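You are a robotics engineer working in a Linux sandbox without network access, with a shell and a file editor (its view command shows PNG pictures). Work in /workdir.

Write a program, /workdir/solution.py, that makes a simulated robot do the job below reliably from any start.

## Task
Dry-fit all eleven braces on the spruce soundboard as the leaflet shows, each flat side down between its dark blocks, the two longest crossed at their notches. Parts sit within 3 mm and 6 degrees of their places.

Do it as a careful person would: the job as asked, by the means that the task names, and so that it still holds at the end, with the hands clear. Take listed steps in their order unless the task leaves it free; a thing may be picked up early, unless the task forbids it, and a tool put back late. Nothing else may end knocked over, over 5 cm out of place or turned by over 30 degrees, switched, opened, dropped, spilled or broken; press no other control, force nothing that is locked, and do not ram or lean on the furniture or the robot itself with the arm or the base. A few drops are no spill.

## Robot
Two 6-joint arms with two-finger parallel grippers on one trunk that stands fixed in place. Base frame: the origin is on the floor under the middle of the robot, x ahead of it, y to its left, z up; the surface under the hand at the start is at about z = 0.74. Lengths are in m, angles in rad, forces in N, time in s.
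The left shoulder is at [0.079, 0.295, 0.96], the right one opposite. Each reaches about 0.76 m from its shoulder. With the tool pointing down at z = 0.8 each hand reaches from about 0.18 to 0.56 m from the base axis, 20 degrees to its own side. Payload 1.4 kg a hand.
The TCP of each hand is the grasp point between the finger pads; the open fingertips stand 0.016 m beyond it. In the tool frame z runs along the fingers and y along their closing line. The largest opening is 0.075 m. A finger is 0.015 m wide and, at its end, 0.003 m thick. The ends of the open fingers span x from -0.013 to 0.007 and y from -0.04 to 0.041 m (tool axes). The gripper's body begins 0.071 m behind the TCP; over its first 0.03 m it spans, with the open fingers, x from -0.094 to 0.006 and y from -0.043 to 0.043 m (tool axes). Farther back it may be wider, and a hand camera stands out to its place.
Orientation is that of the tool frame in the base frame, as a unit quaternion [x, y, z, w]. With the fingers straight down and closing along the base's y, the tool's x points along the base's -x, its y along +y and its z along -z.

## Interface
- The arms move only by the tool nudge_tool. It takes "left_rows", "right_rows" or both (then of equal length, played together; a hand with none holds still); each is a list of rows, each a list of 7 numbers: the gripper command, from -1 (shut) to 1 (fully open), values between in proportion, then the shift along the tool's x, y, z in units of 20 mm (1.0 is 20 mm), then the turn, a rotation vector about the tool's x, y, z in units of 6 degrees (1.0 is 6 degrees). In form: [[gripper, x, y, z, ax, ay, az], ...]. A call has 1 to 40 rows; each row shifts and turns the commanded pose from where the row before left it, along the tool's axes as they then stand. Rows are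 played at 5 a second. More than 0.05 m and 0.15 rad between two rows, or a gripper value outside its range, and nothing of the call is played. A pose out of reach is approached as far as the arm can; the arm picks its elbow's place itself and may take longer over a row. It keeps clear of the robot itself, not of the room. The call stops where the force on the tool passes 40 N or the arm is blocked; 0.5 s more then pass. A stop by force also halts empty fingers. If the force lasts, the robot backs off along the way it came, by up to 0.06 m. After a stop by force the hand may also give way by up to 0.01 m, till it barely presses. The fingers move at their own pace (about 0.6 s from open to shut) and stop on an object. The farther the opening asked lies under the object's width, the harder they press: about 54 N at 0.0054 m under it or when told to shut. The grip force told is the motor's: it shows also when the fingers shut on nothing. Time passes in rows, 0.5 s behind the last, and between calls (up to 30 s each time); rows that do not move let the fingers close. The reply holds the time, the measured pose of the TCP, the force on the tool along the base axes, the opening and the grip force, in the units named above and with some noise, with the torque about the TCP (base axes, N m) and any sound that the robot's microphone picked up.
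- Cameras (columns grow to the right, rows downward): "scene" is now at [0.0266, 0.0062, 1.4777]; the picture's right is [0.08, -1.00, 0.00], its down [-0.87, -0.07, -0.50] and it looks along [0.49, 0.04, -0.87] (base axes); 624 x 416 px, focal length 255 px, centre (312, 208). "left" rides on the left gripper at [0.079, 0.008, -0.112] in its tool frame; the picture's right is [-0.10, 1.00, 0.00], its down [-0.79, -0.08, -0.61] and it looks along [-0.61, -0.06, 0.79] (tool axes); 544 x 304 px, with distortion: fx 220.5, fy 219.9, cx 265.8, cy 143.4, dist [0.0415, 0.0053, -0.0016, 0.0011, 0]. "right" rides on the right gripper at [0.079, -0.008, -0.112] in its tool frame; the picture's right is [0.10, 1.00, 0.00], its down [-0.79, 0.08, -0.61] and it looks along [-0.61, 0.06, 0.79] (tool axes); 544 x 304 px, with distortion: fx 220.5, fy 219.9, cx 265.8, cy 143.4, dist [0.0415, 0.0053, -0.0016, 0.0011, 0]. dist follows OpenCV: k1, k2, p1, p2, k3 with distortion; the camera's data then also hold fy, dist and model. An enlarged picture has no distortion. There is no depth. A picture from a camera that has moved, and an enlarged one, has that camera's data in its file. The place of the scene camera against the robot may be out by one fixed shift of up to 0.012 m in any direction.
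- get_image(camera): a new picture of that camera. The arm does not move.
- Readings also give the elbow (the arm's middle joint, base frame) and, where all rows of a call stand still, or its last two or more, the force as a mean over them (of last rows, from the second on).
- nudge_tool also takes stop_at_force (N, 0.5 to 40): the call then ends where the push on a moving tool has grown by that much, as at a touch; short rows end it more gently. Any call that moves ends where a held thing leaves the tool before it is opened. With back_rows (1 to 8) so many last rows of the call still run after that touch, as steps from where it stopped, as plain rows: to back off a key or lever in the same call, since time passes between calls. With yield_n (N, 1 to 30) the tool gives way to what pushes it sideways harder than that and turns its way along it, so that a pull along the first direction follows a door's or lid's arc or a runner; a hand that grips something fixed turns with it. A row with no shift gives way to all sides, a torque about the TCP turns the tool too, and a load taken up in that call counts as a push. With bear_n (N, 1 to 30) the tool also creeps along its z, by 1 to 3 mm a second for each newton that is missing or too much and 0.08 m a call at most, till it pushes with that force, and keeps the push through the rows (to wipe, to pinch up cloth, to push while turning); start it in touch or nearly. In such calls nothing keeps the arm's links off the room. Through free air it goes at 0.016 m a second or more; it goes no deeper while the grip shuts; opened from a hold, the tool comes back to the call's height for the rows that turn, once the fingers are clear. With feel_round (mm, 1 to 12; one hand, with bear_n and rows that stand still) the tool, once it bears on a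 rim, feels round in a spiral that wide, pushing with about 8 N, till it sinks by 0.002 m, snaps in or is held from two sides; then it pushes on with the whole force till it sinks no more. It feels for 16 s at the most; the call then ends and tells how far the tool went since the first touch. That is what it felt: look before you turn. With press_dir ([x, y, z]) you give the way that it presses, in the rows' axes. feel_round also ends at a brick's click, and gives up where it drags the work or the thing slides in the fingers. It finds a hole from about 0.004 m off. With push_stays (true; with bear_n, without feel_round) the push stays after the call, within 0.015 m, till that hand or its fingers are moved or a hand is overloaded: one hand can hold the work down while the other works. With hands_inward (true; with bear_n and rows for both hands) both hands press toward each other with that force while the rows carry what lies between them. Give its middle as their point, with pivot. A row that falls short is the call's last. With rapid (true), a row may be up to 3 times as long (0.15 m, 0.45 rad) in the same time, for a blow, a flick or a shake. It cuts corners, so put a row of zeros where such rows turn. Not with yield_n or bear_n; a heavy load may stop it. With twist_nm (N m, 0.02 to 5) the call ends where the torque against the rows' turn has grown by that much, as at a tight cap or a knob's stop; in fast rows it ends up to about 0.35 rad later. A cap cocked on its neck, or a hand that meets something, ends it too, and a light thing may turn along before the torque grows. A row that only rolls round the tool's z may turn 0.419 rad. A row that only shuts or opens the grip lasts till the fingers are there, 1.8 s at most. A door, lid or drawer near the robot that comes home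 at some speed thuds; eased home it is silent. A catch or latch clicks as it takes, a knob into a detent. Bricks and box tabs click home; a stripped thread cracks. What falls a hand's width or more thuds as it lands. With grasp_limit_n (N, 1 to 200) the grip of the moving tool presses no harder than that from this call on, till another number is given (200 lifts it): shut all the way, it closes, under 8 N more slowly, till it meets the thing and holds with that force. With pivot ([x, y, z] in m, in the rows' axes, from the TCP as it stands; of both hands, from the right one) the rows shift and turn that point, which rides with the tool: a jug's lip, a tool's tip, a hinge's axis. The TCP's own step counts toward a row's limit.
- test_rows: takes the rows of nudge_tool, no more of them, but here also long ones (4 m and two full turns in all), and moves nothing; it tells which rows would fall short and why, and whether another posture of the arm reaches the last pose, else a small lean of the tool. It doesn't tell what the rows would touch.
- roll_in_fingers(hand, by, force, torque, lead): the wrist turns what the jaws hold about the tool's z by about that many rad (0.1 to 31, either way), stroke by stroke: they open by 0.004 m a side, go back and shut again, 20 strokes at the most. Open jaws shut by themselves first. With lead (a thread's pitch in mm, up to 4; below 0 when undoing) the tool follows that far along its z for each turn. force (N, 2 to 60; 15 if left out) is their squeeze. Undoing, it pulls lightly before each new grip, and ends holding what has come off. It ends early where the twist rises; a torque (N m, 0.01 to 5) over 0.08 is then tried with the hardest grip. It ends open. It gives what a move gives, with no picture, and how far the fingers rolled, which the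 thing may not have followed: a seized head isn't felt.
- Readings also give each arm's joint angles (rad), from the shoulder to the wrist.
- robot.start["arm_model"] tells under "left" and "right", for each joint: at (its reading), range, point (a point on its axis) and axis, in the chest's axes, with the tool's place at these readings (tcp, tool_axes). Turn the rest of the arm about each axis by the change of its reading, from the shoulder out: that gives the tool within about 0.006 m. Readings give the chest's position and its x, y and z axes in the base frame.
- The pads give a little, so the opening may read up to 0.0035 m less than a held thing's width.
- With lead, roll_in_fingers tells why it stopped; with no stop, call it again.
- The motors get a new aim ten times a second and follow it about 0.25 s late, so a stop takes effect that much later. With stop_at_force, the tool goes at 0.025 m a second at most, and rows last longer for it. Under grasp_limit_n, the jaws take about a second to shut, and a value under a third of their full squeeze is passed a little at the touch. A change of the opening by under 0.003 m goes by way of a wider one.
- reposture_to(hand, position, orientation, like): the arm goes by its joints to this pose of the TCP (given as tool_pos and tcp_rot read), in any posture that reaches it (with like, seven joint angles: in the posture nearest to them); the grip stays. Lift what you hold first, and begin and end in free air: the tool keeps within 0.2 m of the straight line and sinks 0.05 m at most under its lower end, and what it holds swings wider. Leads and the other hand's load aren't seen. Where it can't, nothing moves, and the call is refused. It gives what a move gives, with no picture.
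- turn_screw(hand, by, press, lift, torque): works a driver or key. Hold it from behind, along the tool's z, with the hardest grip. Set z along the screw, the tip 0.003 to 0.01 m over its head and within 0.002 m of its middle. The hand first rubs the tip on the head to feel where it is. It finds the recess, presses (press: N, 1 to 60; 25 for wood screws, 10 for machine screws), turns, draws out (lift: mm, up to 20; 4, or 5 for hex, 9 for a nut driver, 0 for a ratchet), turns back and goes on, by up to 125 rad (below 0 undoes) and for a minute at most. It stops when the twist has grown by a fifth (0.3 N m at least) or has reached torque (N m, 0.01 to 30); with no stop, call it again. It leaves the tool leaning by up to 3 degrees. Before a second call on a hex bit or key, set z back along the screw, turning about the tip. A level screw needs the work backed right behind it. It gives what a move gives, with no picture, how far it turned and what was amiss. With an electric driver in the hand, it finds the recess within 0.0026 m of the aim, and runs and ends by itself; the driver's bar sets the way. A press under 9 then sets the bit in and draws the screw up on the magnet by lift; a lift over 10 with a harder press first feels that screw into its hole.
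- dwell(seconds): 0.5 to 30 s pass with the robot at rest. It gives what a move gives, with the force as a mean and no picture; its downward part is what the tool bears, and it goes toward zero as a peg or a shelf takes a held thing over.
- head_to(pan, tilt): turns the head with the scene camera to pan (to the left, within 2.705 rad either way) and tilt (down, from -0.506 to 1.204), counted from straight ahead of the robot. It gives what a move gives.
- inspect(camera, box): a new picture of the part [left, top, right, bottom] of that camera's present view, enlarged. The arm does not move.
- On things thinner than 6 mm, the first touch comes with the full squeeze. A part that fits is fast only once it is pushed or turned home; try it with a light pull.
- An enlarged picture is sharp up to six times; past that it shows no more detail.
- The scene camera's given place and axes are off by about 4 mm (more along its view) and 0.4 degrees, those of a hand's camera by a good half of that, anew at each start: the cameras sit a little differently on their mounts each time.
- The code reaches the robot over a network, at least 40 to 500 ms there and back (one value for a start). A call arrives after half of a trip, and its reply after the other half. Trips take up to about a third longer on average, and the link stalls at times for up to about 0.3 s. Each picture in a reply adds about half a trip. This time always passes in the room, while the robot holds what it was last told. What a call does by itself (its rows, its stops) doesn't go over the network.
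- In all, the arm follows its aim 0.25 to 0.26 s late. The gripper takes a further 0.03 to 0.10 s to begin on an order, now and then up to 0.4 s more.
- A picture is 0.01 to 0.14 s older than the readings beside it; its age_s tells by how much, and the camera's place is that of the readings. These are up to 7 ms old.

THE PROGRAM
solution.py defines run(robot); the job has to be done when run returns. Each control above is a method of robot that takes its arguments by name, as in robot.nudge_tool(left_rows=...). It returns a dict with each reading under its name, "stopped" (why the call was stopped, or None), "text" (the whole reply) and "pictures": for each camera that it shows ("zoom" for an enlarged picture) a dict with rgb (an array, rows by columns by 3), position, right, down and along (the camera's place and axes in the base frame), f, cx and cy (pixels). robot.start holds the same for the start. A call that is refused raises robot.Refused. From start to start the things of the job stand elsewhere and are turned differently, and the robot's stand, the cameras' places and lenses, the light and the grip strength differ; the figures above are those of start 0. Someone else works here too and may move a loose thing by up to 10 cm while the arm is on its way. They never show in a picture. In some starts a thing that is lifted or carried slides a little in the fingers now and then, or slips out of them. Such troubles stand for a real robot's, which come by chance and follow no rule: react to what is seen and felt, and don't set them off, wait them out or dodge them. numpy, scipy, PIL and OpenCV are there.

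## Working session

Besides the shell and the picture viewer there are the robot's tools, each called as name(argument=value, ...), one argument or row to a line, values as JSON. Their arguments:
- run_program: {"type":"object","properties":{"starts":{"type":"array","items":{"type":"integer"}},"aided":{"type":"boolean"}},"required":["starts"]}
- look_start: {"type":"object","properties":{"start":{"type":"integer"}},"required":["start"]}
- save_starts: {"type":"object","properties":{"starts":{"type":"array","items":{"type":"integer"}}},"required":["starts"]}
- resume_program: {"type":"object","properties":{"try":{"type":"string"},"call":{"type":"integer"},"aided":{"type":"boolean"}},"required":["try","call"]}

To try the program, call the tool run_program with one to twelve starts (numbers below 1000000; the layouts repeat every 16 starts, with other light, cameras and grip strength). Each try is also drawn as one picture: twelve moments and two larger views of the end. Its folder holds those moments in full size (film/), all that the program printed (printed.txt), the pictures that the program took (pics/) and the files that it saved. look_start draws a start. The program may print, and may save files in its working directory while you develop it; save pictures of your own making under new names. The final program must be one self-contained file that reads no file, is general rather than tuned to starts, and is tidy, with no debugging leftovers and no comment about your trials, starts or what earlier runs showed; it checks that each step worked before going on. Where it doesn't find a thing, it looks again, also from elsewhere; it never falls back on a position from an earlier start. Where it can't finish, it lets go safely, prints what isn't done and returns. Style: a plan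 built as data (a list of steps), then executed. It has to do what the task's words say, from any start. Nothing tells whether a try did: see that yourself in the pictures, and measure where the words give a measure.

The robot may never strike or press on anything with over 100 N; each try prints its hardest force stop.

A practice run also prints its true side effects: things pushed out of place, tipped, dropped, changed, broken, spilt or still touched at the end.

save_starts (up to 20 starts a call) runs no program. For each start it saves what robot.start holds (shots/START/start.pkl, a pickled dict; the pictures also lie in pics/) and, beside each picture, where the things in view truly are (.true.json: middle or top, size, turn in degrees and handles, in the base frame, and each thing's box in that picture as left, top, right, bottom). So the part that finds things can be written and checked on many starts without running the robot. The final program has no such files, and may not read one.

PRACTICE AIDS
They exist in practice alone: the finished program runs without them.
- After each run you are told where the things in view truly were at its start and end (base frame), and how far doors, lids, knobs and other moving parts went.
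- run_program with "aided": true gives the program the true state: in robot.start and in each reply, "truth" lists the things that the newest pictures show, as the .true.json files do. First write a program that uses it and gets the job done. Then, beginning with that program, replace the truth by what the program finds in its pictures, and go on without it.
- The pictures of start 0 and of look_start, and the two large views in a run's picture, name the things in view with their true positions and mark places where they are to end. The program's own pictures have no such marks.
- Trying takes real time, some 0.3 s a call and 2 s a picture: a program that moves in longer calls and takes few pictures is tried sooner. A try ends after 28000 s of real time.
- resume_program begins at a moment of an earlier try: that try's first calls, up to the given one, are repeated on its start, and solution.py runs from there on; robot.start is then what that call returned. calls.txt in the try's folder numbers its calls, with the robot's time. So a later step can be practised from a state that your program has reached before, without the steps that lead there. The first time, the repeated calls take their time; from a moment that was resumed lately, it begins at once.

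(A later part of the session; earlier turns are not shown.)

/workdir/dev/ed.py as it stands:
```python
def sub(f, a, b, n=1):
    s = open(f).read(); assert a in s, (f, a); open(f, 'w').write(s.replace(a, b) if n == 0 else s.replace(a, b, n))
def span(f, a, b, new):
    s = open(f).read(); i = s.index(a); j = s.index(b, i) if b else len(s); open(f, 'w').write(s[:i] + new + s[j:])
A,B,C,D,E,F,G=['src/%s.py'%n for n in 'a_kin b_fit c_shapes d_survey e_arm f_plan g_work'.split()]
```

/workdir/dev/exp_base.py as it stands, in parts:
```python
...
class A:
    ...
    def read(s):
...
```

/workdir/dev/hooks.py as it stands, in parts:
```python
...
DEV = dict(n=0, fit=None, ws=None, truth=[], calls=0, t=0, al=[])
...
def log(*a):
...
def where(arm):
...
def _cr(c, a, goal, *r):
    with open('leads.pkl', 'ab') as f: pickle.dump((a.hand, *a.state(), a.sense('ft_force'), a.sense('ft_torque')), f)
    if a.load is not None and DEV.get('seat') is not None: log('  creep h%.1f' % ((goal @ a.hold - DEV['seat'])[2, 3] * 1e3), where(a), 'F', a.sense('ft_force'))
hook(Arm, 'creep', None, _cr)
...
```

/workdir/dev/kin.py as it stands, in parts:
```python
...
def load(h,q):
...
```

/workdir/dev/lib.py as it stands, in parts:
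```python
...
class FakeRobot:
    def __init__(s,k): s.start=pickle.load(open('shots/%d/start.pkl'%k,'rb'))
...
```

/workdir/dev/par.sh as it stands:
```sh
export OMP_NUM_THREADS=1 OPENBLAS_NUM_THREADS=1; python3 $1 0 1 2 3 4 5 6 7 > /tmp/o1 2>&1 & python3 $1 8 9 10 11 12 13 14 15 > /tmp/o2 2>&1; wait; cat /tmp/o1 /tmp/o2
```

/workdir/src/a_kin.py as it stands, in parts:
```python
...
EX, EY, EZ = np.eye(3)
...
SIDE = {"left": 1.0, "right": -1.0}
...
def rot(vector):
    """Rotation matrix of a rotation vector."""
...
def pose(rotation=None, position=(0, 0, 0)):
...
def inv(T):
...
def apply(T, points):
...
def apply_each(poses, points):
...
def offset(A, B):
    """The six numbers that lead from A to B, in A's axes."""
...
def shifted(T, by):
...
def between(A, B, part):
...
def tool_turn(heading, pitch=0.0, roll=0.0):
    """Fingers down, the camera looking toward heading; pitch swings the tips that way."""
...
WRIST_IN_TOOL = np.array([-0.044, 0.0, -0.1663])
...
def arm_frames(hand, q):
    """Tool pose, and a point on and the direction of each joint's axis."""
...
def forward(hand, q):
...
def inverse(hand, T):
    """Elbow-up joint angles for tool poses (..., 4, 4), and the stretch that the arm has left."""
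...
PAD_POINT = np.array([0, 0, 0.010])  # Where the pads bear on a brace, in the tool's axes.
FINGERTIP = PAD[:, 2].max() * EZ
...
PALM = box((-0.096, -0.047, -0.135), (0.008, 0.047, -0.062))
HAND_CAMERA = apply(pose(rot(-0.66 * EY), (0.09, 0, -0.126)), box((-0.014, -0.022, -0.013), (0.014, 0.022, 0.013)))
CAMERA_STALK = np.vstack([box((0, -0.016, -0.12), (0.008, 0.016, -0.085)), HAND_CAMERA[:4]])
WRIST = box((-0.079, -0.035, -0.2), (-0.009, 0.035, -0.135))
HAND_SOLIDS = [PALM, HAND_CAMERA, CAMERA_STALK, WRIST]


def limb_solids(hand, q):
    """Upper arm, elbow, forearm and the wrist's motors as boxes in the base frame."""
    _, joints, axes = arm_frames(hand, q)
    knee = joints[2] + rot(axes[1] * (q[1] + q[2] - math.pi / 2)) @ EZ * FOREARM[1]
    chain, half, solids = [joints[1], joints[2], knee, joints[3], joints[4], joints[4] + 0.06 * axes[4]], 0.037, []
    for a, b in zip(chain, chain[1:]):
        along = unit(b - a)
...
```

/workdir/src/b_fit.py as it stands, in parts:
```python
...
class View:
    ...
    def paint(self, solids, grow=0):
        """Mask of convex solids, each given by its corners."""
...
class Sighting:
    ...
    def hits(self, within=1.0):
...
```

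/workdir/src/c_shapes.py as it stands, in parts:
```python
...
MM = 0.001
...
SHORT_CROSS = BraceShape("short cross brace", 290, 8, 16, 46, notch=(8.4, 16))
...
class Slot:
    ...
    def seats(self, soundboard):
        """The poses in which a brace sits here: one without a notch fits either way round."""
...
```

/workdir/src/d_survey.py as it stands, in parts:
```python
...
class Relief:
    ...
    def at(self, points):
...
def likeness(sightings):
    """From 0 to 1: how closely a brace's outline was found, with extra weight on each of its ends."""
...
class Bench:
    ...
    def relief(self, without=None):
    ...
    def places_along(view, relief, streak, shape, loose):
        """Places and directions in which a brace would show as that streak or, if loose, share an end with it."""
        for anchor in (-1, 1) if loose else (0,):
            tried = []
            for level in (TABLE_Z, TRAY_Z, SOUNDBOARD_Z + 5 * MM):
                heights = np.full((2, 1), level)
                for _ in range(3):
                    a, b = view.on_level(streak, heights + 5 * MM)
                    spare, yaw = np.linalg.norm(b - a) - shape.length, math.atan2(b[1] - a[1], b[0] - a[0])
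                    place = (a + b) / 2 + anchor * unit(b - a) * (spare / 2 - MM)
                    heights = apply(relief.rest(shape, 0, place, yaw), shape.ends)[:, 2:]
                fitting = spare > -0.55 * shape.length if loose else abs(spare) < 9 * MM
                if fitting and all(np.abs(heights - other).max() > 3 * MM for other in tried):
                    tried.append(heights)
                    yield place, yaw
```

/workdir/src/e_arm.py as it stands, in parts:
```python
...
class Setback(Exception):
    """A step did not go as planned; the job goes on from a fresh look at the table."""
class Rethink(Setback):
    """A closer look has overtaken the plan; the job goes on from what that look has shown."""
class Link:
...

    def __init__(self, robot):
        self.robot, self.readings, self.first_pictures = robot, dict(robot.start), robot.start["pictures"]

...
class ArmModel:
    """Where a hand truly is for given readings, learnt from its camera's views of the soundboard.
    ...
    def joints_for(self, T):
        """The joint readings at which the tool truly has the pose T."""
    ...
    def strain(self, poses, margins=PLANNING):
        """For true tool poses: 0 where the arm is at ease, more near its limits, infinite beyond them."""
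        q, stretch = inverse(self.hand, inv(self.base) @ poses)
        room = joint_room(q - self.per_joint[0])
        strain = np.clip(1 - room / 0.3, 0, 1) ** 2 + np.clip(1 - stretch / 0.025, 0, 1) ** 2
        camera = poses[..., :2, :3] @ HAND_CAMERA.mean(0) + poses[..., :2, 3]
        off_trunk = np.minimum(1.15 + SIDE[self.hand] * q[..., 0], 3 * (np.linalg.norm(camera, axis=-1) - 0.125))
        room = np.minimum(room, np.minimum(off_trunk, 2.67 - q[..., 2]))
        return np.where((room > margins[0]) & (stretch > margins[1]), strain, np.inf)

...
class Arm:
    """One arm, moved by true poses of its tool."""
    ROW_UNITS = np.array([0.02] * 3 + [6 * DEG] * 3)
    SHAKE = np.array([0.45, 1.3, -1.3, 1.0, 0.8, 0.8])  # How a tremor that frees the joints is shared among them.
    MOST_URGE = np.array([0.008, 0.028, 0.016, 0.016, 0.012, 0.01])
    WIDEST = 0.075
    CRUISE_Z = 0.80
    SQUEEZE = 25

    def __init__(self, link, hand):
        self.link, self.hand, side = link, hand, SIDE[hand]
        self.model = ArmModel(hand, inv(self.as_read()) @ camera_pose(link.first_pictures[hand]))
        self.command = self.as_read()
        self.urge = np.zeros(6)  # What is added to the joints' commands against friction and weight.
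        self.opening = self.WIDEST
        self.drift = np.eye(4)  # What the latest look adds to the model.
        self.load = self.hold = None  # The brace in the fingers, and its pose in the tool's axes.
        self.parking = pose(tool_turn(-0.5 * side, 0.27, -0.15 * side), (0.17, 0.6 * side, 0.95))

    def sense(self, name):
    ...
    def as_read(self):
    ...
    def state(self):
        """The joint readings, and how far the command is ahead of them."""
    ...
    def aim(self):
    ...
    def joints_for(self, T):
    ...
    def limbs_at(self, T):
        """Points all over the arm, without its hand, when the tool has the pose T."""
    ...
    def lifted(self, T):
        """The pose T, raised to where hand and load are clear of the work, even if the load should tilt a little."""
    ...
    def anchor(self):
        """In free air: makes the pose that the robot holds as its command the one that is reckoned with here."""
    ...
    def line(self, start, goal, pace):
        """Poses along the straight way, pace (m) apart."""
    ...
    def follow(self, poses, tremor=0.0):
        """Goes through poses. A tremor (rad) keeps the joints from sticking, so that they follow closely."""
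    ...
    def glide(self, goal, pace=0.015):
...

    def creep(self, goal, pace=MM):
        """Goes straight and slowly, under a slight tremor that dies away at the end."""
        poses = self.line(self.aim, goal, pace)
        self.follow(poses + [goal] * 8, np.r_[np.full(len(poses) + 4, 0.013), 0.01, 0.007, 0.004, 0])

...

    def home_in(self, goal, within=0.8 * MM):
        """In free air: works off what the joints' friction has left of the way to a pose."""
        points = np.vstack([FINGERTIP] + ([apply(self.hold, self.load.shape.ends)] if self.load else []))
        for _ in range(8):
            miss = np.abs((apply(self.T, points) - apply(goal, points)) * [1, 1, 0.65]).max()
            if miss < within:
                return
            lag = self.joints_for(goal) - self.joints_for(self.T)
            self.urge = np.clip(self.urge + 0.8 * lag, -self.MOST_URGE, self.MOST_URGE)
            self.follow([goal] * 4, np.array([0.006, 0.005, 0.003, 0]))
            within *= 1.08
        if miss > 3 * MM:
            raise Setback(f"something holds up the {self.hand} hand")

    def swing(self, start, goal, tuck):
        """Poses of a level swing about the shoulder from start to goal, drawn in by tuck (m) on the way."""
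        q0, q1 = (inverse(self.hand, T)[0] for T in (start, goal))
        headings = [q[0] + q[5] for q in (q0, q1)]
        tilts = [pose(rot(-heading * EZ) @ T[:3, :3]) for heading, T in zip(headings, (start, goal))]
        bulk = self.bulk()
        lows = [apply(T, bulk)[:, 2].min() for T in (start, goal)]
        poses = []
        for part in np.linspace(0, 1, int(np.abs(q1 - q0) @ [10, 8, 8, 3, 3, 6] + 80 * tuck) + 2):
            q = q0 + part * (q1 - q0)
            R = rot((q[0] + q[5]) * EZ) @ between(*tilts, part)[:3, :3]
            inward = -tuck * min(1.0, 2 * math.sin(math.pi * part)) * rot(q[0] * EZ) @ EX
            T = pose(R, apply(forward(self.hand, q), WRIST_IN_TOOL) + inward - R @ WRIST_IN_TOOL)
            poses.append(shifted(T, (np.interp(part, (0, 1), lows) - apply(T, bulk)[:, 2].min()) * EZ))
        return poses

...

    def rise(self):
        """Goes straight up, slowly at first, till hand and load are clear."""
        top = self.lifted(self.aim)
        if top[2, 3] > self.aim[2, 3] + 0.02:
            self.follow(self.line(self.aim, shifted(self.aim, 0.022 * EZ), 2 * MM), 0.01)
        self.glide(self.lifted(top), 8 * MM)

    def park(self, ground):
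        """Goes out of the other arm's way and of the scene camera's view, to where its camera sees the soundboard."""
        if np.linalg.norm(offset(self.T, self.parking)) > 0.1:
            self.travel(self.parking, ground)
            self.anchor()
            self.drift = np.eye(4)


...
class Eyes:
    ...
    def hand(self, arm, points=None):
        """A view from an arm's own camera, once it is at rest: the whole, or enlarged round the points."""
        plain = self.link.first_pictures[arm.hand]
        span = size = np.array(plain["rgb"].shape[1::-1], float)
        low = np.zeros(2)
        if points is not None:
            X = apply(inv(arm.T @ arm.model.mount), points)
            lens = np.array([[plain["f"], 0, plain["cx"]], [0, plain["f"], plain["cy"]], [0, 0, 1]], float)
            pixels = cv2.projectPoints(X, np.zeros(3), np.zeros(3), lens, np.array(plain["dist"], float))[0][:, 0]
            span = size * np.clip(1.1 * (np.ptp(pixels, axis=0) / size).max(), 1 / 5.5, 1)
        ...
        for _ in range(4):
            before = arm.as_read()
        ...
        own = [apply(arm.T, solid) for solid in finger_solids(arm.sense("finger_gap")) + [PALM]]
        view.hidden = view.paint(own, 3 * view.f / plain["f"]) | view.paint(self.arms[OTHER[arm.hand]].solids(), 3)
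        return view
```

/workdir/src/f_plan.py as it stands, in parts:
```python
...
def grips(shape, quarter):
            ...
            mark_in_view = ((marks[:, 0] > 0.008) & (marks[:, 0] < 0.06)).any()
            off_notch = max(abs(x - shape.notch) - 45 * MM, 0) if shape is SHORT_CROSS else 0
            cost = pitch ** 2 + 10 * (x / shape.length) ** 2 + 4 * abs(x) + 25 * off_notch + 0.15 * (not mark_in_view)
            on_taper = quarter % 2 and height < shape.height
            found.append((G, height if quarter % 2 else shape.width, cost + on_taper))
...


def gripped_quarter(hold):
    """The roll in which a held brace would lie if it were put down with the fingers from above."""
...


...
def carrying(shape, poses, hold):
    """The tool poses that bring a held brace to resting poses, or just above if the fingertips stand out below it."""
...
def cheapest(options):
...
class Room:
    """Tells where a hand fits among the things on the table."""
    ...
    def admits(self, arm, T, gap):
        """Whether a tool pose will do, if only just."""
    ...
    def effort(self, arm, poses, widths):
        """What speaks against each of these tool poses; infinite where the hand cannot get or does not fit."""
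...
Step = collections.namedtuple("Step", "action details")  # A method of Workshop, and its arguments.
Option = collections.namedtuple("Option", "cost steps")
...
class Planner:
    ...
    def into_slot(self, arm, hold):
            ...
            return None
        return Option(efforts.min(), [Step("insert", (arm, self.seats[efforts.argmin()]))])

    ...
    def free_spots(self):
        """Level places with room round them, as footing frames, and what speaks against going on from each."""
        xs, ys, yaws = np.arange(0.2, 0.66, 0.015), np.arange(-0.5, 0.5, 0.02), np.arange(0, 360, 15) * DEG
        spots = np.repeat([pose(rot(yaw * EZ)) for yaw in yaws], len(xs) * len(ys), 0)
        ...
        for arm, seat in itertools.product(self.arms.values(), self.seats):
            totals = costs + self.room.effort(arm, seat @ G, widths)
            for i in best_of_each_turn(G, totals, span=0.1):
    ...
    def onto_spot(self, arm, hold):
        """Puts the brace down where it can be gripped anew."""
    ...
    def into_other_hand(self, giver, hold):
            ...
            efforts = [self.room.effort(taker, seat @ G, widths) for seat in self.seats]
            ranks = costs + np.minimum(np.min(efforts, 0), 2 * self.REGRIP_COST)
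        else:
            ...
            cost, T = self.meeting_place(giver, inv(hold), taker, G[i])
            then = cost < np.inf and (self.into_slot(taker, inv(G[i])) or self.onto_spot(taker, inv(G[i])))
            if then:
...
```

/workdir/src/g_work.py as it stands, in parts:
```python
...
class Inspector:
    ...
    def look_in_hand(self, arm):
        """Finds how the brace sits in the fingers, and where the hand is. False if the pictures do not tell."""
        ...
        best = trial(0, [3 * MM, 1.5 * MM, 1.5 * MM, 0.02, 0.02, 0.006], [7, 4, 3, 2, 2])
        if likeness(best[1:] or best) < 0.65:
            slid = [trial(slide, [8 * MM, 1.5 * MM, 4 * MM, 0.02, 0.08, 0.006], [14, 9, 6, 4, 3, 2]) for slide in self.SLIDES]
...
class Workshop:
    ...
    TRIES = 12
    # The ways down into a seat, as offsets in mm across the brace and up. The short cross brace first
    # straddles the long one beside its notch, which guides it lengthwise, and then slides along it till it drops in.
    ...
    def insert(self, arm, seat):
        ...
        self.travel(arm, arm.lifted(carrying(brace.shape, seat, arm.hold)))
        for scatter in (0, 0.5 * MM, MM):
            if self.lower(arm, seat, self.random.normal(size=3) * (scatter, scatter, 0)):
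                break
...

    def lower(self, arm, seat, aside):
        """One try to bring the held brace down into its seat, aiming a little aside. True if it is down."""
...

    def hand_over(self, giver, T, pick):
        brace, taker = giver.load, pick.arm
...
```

```bash
cd /workdir && cat > dev/t12.py <<'E'
exec(open('dev/lib.py').read())
from scipy.optimize import differential_evolution as de
D=pickle.load(open('runs/017_start3/x3.pkl','rb'))+pickle.load(open('runs/017_start4/x3.pkl','rb'))
D=[d for d in D if 'body' not in d[1] or '5' in d[1].split('(')[0]];print(len(D))
bad=np.array(['body' in t for T,t in D]);Ts=np.array([T for T,t in D])
P=apply_each(Ts,np.array([(.09,0,-.126),(-.044,0,-.1),(-.044,0,-.166),(0,0,0)]))
Fr=[arm_frames('left',inverse('left',T)[0]) for T in Ts]
P=np.concatenate([P,np.array([[f[1][3],f[1][4]+.05*f[2][4],f[1][4]-.05*f[2][4]] for f in Fr])],1)
def d(p):
    X0,Y0,Z0,R,X1,Y1,Z1=p[:7];r=np.r_[0,p[7:]]
    def bx(X0,Y0,Z0):
        v=np.stack([P[...,0]-X0,abs(P[...,1])-Y0,P[...,2]-Z0],-1);return np.linalg.norm(np.maximum(v,0),axis=-1)+np.minimum(v.max(-1),0)
    return np.array([bx(X0,Y0,Z0),np.linalg.norm(P[...,:2]-(.06,.3),axis=-1)-R,bx(X1,Y1,Z1)])-r
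r=de(lambda p:np.log1p(np.logaddexp(0,np.where(bad,1,-1)*d(p).min((0,2))/.003)).sum(),[(.05,.25),(.05,.5),(.8,1.2),(.03,.2),(0,.25),(0,.4),(.7,1.2)]+[(-.05,.08)]*6,seed=0,maxiter=200,popsize=12)
dd=d(r.x);m=dd.min((0,2));print(r.x*100,r.fun,(bad&(m>0)).sum(),(~bad&(m<0)).sum(),np.sort(m[bad])[-8:]*1e3,np.sort(m[~bad])[:8]*1e3,(dd<0).sum(1))
E
python3 dev/t12.py | tr -s ' '
```

```text
299
[ 6.45 28.92 82.05 3. 7.13 11.66 75.83 1.2 -2.79 -4.44 -0.71 0.07 -4.13] 2.279201511841919e-05 0 0 [] [ 32.81 37.87 41.17 43.39 49.99 51.76 56.95 57.64] [[ 0 0 0 0 0 0 0]
 [ 0 0 0 0 0 0 0]
 [ 0 0 0 0 0 0 0]]
```

```bash
cd /workdir && sed -i "s/or '5' in/or '4' in/" dev/t12.py && python3 dev/t12.py | tr -s ' '
```

```text
500
[16.64 45.12 87.9 4.13 9.18 23.23 89.5 7. -1.55 2.63 -1.17 1.31 0.2 ] 45.56718393570907 13 17 [ 1.92 2.78 2.84 4.12 5.65 6.21 6.85 7.11] [-28.49 -25.53 -21.94 -16.7 -14.53 -12.42 -11.05 -8.57] [[ 37 158 0 97 0 0 0]
 [ 1 4 0 0 1 0 2]
 [ 10 20 0 0 0 0 0]]
```

```bash
cd /workdir && cat > dev/t12.py <<'E'
exec(open('dev/lib.py').read())
from scipy.optimize import differential_evolution as de
D=pickle.load(open('runs/017_start3/x3.pkl','rb'))+pickle.load(open('runs/017_start4/x3.pkl','rb'))
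bad=np.array(['body' in t for T,t in D]);Ts=np.array([T for T,t in D])
def d(p):
    P=apply_each(Ts,np.array([(.09,0,-.126),(p[5],0,p[6]),(0,0,0)]))
    return np.linalg.norm(np.maximum(P[...,::2]-p[:2],0),axis=-1)-p[2:5]
r=de(lambda p:np.log1p(np.logaddexp(0,np.where(bad,1,-1)*d(p).min(1)/.003)).sum(),[(.05,.2),(.8,1.),(0.005,.1),(0,.15),(0,.1),(-.08,0),(-.15,-.05)],seed=0,maxiter=200,popsize=12)
dd=d(r.x);m=dd.min(1);print(r.x*100,r.fun,(bad&(m>0)).sum(),(~bad&(m<0)).sum(),np.sort(m[bad])[-12:]*1e3,np.sort(m[~bad])[:8]*1e3,(dd<0).sum(0))
print(inverse('left',Ts[bad&(m>.008)])[0]); print(inverse('left',Ts[~bad])[0].min(0),inverse('left',Ts[~bad])[0].max(0))
E
python3 dev/t12.py | tr -s ' '
```

```text
[15.68 86.56 1.01 7.93 3.65 -3.64 -9.06] 47.39278297879773 11 18 [-0.05 0.05 1.66 1.93 2.35 2.87 3.56 5.04 5.1 5.65 6.56 8.1 ] [-24.19 -23.32 -20. -15.58 -10.31 -10.07 -10.07 -8.28] [ 41 165 97]
[[ 0.86 -0.53 2.64 0.58 -0.01 0.36]]
[-1.42 -0.69 0.92 -0.54 -0.84 -1.89] [ 1.01 1.05 2.91 1.35 0.76 1.98]
```

```bash
cd /workdir && python3 - <<'E'
exec(open('dev/ed.py').read())
sub(A,'''HAND_SOLIDS = [PALM, HAND_CAMERA, CAMERA_STALK, WRIST]
''','''HAND_SOLIDS = [PALM, HAND_CAMERA, CAMERA_STALK, WRIST]


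def off_trunk(poses):
    """For tool poses: how much nearer to the trunk's upper front edge the robot would let the hand come."""
    balls, radii = np.array([HAND_CAMERA.mean(0), (-0.036, 0, -0.09), (0, 0, 0)]), (0.010, 0.079, 0.037)
    centres = balls @ np.swapaxes(poses[..., :3, :3], -1, -2) + poses[..., None, :3, 3]
    return (np.linalg.norm(np.maximum(centres[..., ::2] - (0.157, 0.866), 0), axis=-1) - radii).min(-1)
''')
span(E,"        camera = poses[..., :2, :3] @ HAND_CAMERA","        return np.where((room > margins","""        room = np.min([room, 4 * off_trunk(poses), 1.3 + SIDE[self.hand] * q[..., 0], 2.67 - q[..., 2]], 0)
""")
sub(E,"pose(tool_turn(-0.5 * side, 0.27, -0.15 * side), (0.17, 0.6 * side, 0.95))","pose(tool_turn(-0.3 * side, 0.8, -0.1 * side), (0.18, 0.57 * side, 0.94))")
sub(E,"""            self.travel(self.parking, ground)
            self.anchor()""","""            self.opening = 0.0 if self.load else 0.03
            self.travel(self.lifted(self.parking), ground)
            self.anchor()""")
sub(E,"if np.linalg.norm(offset(self.T, self.parking)) > 0.1:","if np.linalg.norm(offset(self.T, self.lifted(self.parking))) > 0.1:")
sub(E,"""    WIDEST = 0.075""","""    STIFFNESS = np.array([80, 80, 80, 10, 10, 10])  # N m per rad.
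    WIDEST = 0.075""")
span(E,"    def creep(self","    def home_in",'''    def creep(self, goal, pace=MM, force=0.0, point=FINGERTIP):
        """Goes straight and slowly, under a slight tremor. A point (in the tool's axes) may bear down with a force."""
        poses, (T, joints, axes) = self.line(self.aim, goal, pace), arm_frames(self.hand, self.joints_for(goal))
        self.urge = force * np.cross(apply(T, point) - joints, axes)[:, 2] / self.STIFFNESS
        self.follow(poses + [goal] * 7, self.TREMOR * np.r_[np.ones(len(poses) + 3), 0.75, 0.5, 0.25, 0])

    def settle(self, goal):
        """Comes to rest on a pose in free air, under a tremor that dies away."""
        poses, self.urge = self.line(self.aim, goal, 0.01), np.zeros(6)
        self.follow(poses + [goal] * 16, np.r_[np.zeros(len(poses)), np.linspace(0.028, 0.006, 15), 0])

''')
sub(E,"    MOST_URGE =","    TREMOR = 0.013\n    MOST_URGE =")
span(E,"    def swing(self","    def rise",'''    def swing(self, start, goal, detour):
        """Poses of a level swing about the shoulder from start to goal, with a detour of the joints on the way."""
        q0, q1 = (inverse(self.hand, T)[0] for T in (start, goal))
        tilts = [pose(rot(-(q[0] + q[5]) * EZ) @ T[:3, :3]) for q, T in ((q0, start), (q1, goal))]
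        bulk, poses = self.bulk(), []
        lows = [apply(T, bulk)[:, 2].min() for T in (start, goal)]
        for part in np.linspace(0, 1, int((np.abs(q1 - q0) + 3 * np.abs(detour)) @ [10, 8, 8, 3, 3, 6]) + 2):
            q, out = q0 + part * (q1 - q0), min(1.0, 2 * math.sin(math.pi * part))
            R = rot((q[0] + q[5]) * EZ) @ between(*tilts, part)[:3, :3]
            T = pose(R, apply(forward(self.hand, q), WRIST_IN_TOOL) - R @ WRIST_IN_TOOL)
            T = forward(self.hand, inverse(self.hand, T)[0] + out * detour)
            short = np.interp(part, (0, 1), lows) - apply(T, bulk)[:, 2].min()
            poses.append(shifted(T, (max(short, 0) if detour.any() else short) * EZ))
        return [start] + poses[1:-1] + [goal]

    def travel(self, goal, ground, other=None):
        """Goes up, across and down to a pose, clear of what stands on the table and of the other arm, if given."""
        start, end, bulk = self.lifted(self.aim), self.lifted(goal), self.bulk()
        neighbour = other and cKDTree(np.vstack([apply(other.T, other.bulk()), other.limbs_at(other.T)]))

        def is_clear(poses):
            points = apply_each(poses, bulk)
            clear = self.model.strain(poses, ArmModel.PASSING) < np.inf
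            clear &= (points[..., 2] > ground.at(points) + 0.01).all(1)
            if neighbour:
                clear &= neighbour.query(points, distance_upper_bound=0.02)[0].min(1) > 0.015
            return clear[1:-1].all()

        for size in np.linspace(0, 1, 400):
            across = self.swing(start, end, self.random.normal(size=6) * math.sqrt(size) * (0, 0.5, 0.5, 0.4, 0.3, 0.6))
            if is_clear(np.array(across)):
                stops, self.urge = [self.aim] + across + [goal], np.zeros(6)
                paces = [0.01] + [0.02 if self.load else 0.03] * (len(across) - 1) + [0.012]
                self.follow([T for a, b, pace in zip(stops, stops[1:], paces) for T in self.line(a, b, pace)])
                return
        raise Setback(f"no clear way for the {self.hand} arm")

''')
sub(E,"        self.command = self.as_read()\n","        self.command, self.random = self.as_read(), np.random.default_rng(0)\n")
sub(E,"""        top = self.lifted(self.aim)
        if top[2, 3] > self.aim[2, 3] + 0.02:
            self.follow(self.line(self.aim, shifted(self.aim, 0.022 * EZ), 2 * MM), 0.01)
        self.glide(self.lifted(top), 8 * MM)""","""        start, self.urge = self.aim, np.zeros(6)
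        top = self.lifted(start)
        if top[2, 3] > start[2, 3] + 0.02:
            self.follow(self.line(start, shifted(start, 0.022 * EZ), 2 * MM), self.TREMOR)
        self.glide(top, 8 * MM)""")
sub(E,"view.paint(own, 3 * view.f / plain[\"f\"])","view.paint(own, 3 if points is None else 7 * view.f / plain[\"f\"])")
# planner
sub(F,"""            off_notch = max(abs(x - shape.notch) - 45 * MM, 0) if shape is SHORT_CROSS else 0
            cost = pitch ** 2 + 10 * (x / shape.length) ** 2 + 4 * abs(x) + 25 * off_notch + 0.15 * (not mark_in_view)
""","""            cost = pitch ** 2 + 10 * (x / shape.length) ** 2 + 4 * abs(x) + 0.15 * (not mark_in_view)
""")
sub(F,'''def gripped_quarter(hold):''','''def bearing_point(shape):
    """Where a brace first bears on something as it goes into its seat."""
    return (shape.notch if shape is SHORT_CROSS else 0) * EX


def leverage(shape, G):
    """What speaks against seating a brace with the grips G: far from where it bears, it turns in the fingers."""
    lever = G[..., 0, :] @ np.r_[PAD_POINT, 1] - bearing_point(shape)[0]
    return np.square(lever / (0.035 if shape is SHORT_CROSS else 0.06))


def gripped_quarter(hold):''')
sub(F,"return Option(efforts.min(), [Step(\"insert\", (arm, self.seats[efforts.argmin()]))])","""step = Step("insert", (arm, self.seats[efforts.argmin()]))
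        return Option(efforts.min() + leverage(self.shape, inv(hold)), [step])""")
sub(F,"totals = costs + self.room.effort(arm, seat @ G, widths)","totals = costs + self.room.effort(arm, seat @ G, widths) + leverage(self.shape, G)")
sub(F,"ranks = costs + np.minimum(np.min(efforts, 0), 2 * self.REGRIP_COST)","ranks = costs + np.minimum(np.min(efforts, 0) + leverage(self.shape, G), 2 * self.REGRIP_COST)")
sub(F,"then = cost < np.inf and (self.into_slot(taker, inv(G[i])) or self.onto_spot(taker, inv(G[i])))","then = cost < np.inf and cheapest(way(taker, inv(G[i])) for way in (self.into_slot, self.onto_spot))")
sub(F,"np.arange(-0.5, 0.5, 0.02)","np.arange(-0.6, 0.61, 0.02)")
# work
sub(G,"        if likeness(best[1:] or best) < 0.65:","        hits = np.concatenate([sighting.hits() for sighting in best[1:]] + [np.zeros(20)])\n        if hits.mean() < 0.65:")
span(G,"    # The ways down into a seat","    def __init__(self, robot)",'''    # A brace that has landed on its blocks is drawn to and fro over them till it drops in: mm along and across it.
    GROPING = np.array([(0, 0), (0, -5), (5, 0), (-5, 0), (0, 5), (0, -9), (9, 0), (-9, 0), (0, 9)]) * MM
    BEARING, GROPING_PACE = 3.0, 0.4 * MM

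''')
sub(G,"""        for scatter in (0, 0.5 * MM, MM):
            if self.lower(arm, seat, self.random.normal(size=3) * (scatter, scatter, 0)):""","""        for _ in range(3):
            if self.lower(arm, seat):""")
span(G,"    def lower(self","    def hand_over",'''    def lower(self, arm, seat):
        """One try to bring the held brace down into its seat. True if it is down.

        The short cross brace first straddles the long one beside its notch, which guides it lengthwise.
        """
        shape, room = arm.load.shape, Room(self.bench.relief())
        aside, landing = (3.5 * MM, 4 * MM) if shape is SHORT_CROSS else (0, 0)

        def tool_at(*place):
            return carrying(shape, seat @ pose(None, place), arm.hold)

        def look():
            if not (self.inspector.look_in_hand(arm) and room.admits(arm, tool_at(0, 0, 0), shape.width)):
                raise Rethink(f"the {shape.name} needs a new grip")

        def height():
            return (apply(arm.T, point) - apply(tool_at(0, 0, 0), point))[2]

        look()
        arm.settle(tool_at(0, aside, 25 * MM))
        look()
        arm.creep(tool_at(0, aside, landing), 1.5 * MM)
        point = apply(arm.hold, bearing_point(shape))
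        for along, across in [(0, aside)] * bool(aside) + list(self.GROPING):
            arm.creep(tool_at(along, across, max(height() - MM, 0)), self.GROPING_PACE, self.BEARING, point)
            if height() < 1.3 * MM:
                break
        arm.creep(tool_at(0, 0, 0), MM, self.BEARING, point)
        self.inspector.look_in_hand(arm)
        return apply(inv(seat) @ arm.T @ arm.hold, shape.ends)[:, 2].mean() < 2 * MM

''')
sub('dev/hooks.py',"log('  creep h%.1f' % ((goal @ a.hold - DEV['seat'])[2, 3] * 1e3), where(a), 'F', a.sense('ft_force'))","log('  creep', np.round(offset(DEV['seat'], goal @ a.hold)[:3] * 1e3).astype(int), where(a))")
sub('dev/hooks.py',"    with open('leads.pkl', 'ab') as f: pickle.dump((a.hand, *a.state(), a.sense('ft_force'), a.sense('ft_torque')), f)\n","")
E
sh dev/par.sh dev/t9.py
```

```text
0 3s 0:L+0/0 1:R+9/14 2:R-3/0>L+3/0 3:L+0/0 4:R+0/0 5:R-12/27 6:L-0/44 7:L+0/0 8:L+0/0 9:R+7/14 10:L+0/0
1 10s 0:L+0/0 1:L+51/48 2:R-3/0>L+3/0 3:L+0/0 4:R+0/0 5:R+0/0 6:L+0/0=HO(0.42,0.02)=R-3/14(5.1) 7:L-0/-14 8:L+0/0 9:R+0/27 10:L+0/0
2 4s 0:L+0/0 1:R+9/0 2:R-7/37 3:L-78/14>(5.3)L+0/0 4:R+0/0 5:R+0/27 6:L+0/14>R+0/0 7:L+0/0>R-0/14 8:L+0/14 9:R+0/27 10:L+0/14
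3 20s 0:L+54/44=HO(0.52,0.02)=R-9/48(5.6) 1:R-119/37=HO(0.50,-0.02)=L+85/44>(10.5)L+9/27 2:R-3/14>L+3/14 3:L-0/44 4:R+0/27 5:R-12/27 6:L+0/0>R+0/27 7:L+0/14>R+6/44 8:L+0/14 9:R-4/48 10:L+7/14
4 5s 0:L+0/0 1:R+9/0 2:R-3/0>L+3/0 3:L+0/0 4:R+0/0 5:R-12/27 6:L+0/0>R+0/0 7:L+0/0>R+0/27 8:L+0/0 9:L+4/-14>R+0/27 10:R+0/0
5 7s 0:L+0/0 1:R+0/27>(3.1)L+9/14 2:R+3/14>L+3/0 3:L+0/0 4:R-10/48 5:R-16/14 6:NUDGE[  0.   0.  13.] tilt56>(13.4)L+0/14 roll32>(7.4)R-0/14 7:L-0/44 8:L+3/14 9:R+7/44 10:L-7/27
6 4s 0:L+0/0 1:L+42/48 2:R-3/14>L+3/0 3:L+0/14 4:R+0/14 5:R+0/14 6:L+0/37 roll8 7:L+0/0 8:L+0/0 9:R+0/0>R+0/37 10:L+0/0
7 13s 0:L+0/0 1:L+76/48(4.4) 2:R+3/0>L-3/0 3:L+0/14 4:R+0/14 5:R+0/14 6:L-19/48 roll16(3.5) 7:L+0/0>R-0/37 8:L+0/0=HO(0.47,0.06)=R-9/14(5.1) 9:R+0/0>R+0/37 10:L+0/0
8 16s 0:L+0/0 1:R+9/37 2:R-3/0>L+3/0 3:L-6/0 4:R+24/0 roll24=HO(0.49,0.01)=L-10/48(7.4) 5:R+0/27 6:L+0/27>R-0/14 7:L+0/0>R-0/37 8:L-3/14 9:R-4/27 10:L+4/27
9 3s 0:L+0/0 1:R+9/0 2:R+0/27 3:L+0/0 4:R+0/14 5:R+0/14 6:L+0/0>R+0/0 7:L+0/0>R-0/14 8:L+0/0 9:R+0/14 10:L+0/0
10 14s 0:L+0/0 1:R+42/37=HO(0.47,0.03)=L-34/-27>(6.6)L+9/14 2:R-3/14>L+3/0 3:L+0/0 4:R+0/0 5:R-4/0 6:L+0/48 roll8 7:L+0/-27 8:L+0/0 9:R+0/14>R-4/27 10:L+0/0
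11 12s 0:L+54/44=HO(0.51,-0.11)=R-9/48(5.5) 1:R+42/0 2:R-3/37 3:L+0/14 4:R+0/27 roll24(3.7) 5:R-8/37 6:L+0/0>R+3/0 7:L+0/0>R+0/27 8:L+0/27 9:R+0/27 10:L+0/27
12 22s 0:L+54/44=HO(0.50,-0.09)=R-9/48(5.6) 1:R+9/14 2:R+20/0>L+3/0 3:L-61/14=HO(0.42,-0.01)=R+6/37(6.7) 4:R-5/14 5:R+20/0=HO(0.38,0.04)=L-20/0>(6.2)R+0/14 6:L+0/0>R+0/0 7:L+0/0>R+0/27 8:L+0/14 9:L+0/0>R+0/27 10:R+0/0
13 4s 0:L+0/0 1:R+9/14 2:R-3/0>L+3/0 3:L+0/0 4:R+0/14 5:R+0/0 6:L+13/27>R+0/0 7:L+0/0>R+0/27 8:L+0/0 9:L+0/14>R+0/27 10:R+0/0
14 3s 0:L+0/0 1:L+42/44 2:R-3/14>L+3/0 3:L+0/0 4:R+0/14 5:R+0/14 6:L+0/37 7:L-0/-14 8:L+0/0 9:R-4/14>R+0/37 10:L+0/0
15 15s 0:L+0/0 1:R+9/0 2:R-3/0>L+3/0 3:L+0/0 4:R+5/14 5:R-20/0=HO(0.42,-0.01)=L+16/37(4.5) 6:L+0/0>R+0/0 7:L+6/-14 8:L+0/0 9:R+4/14 10:L+0/0
```

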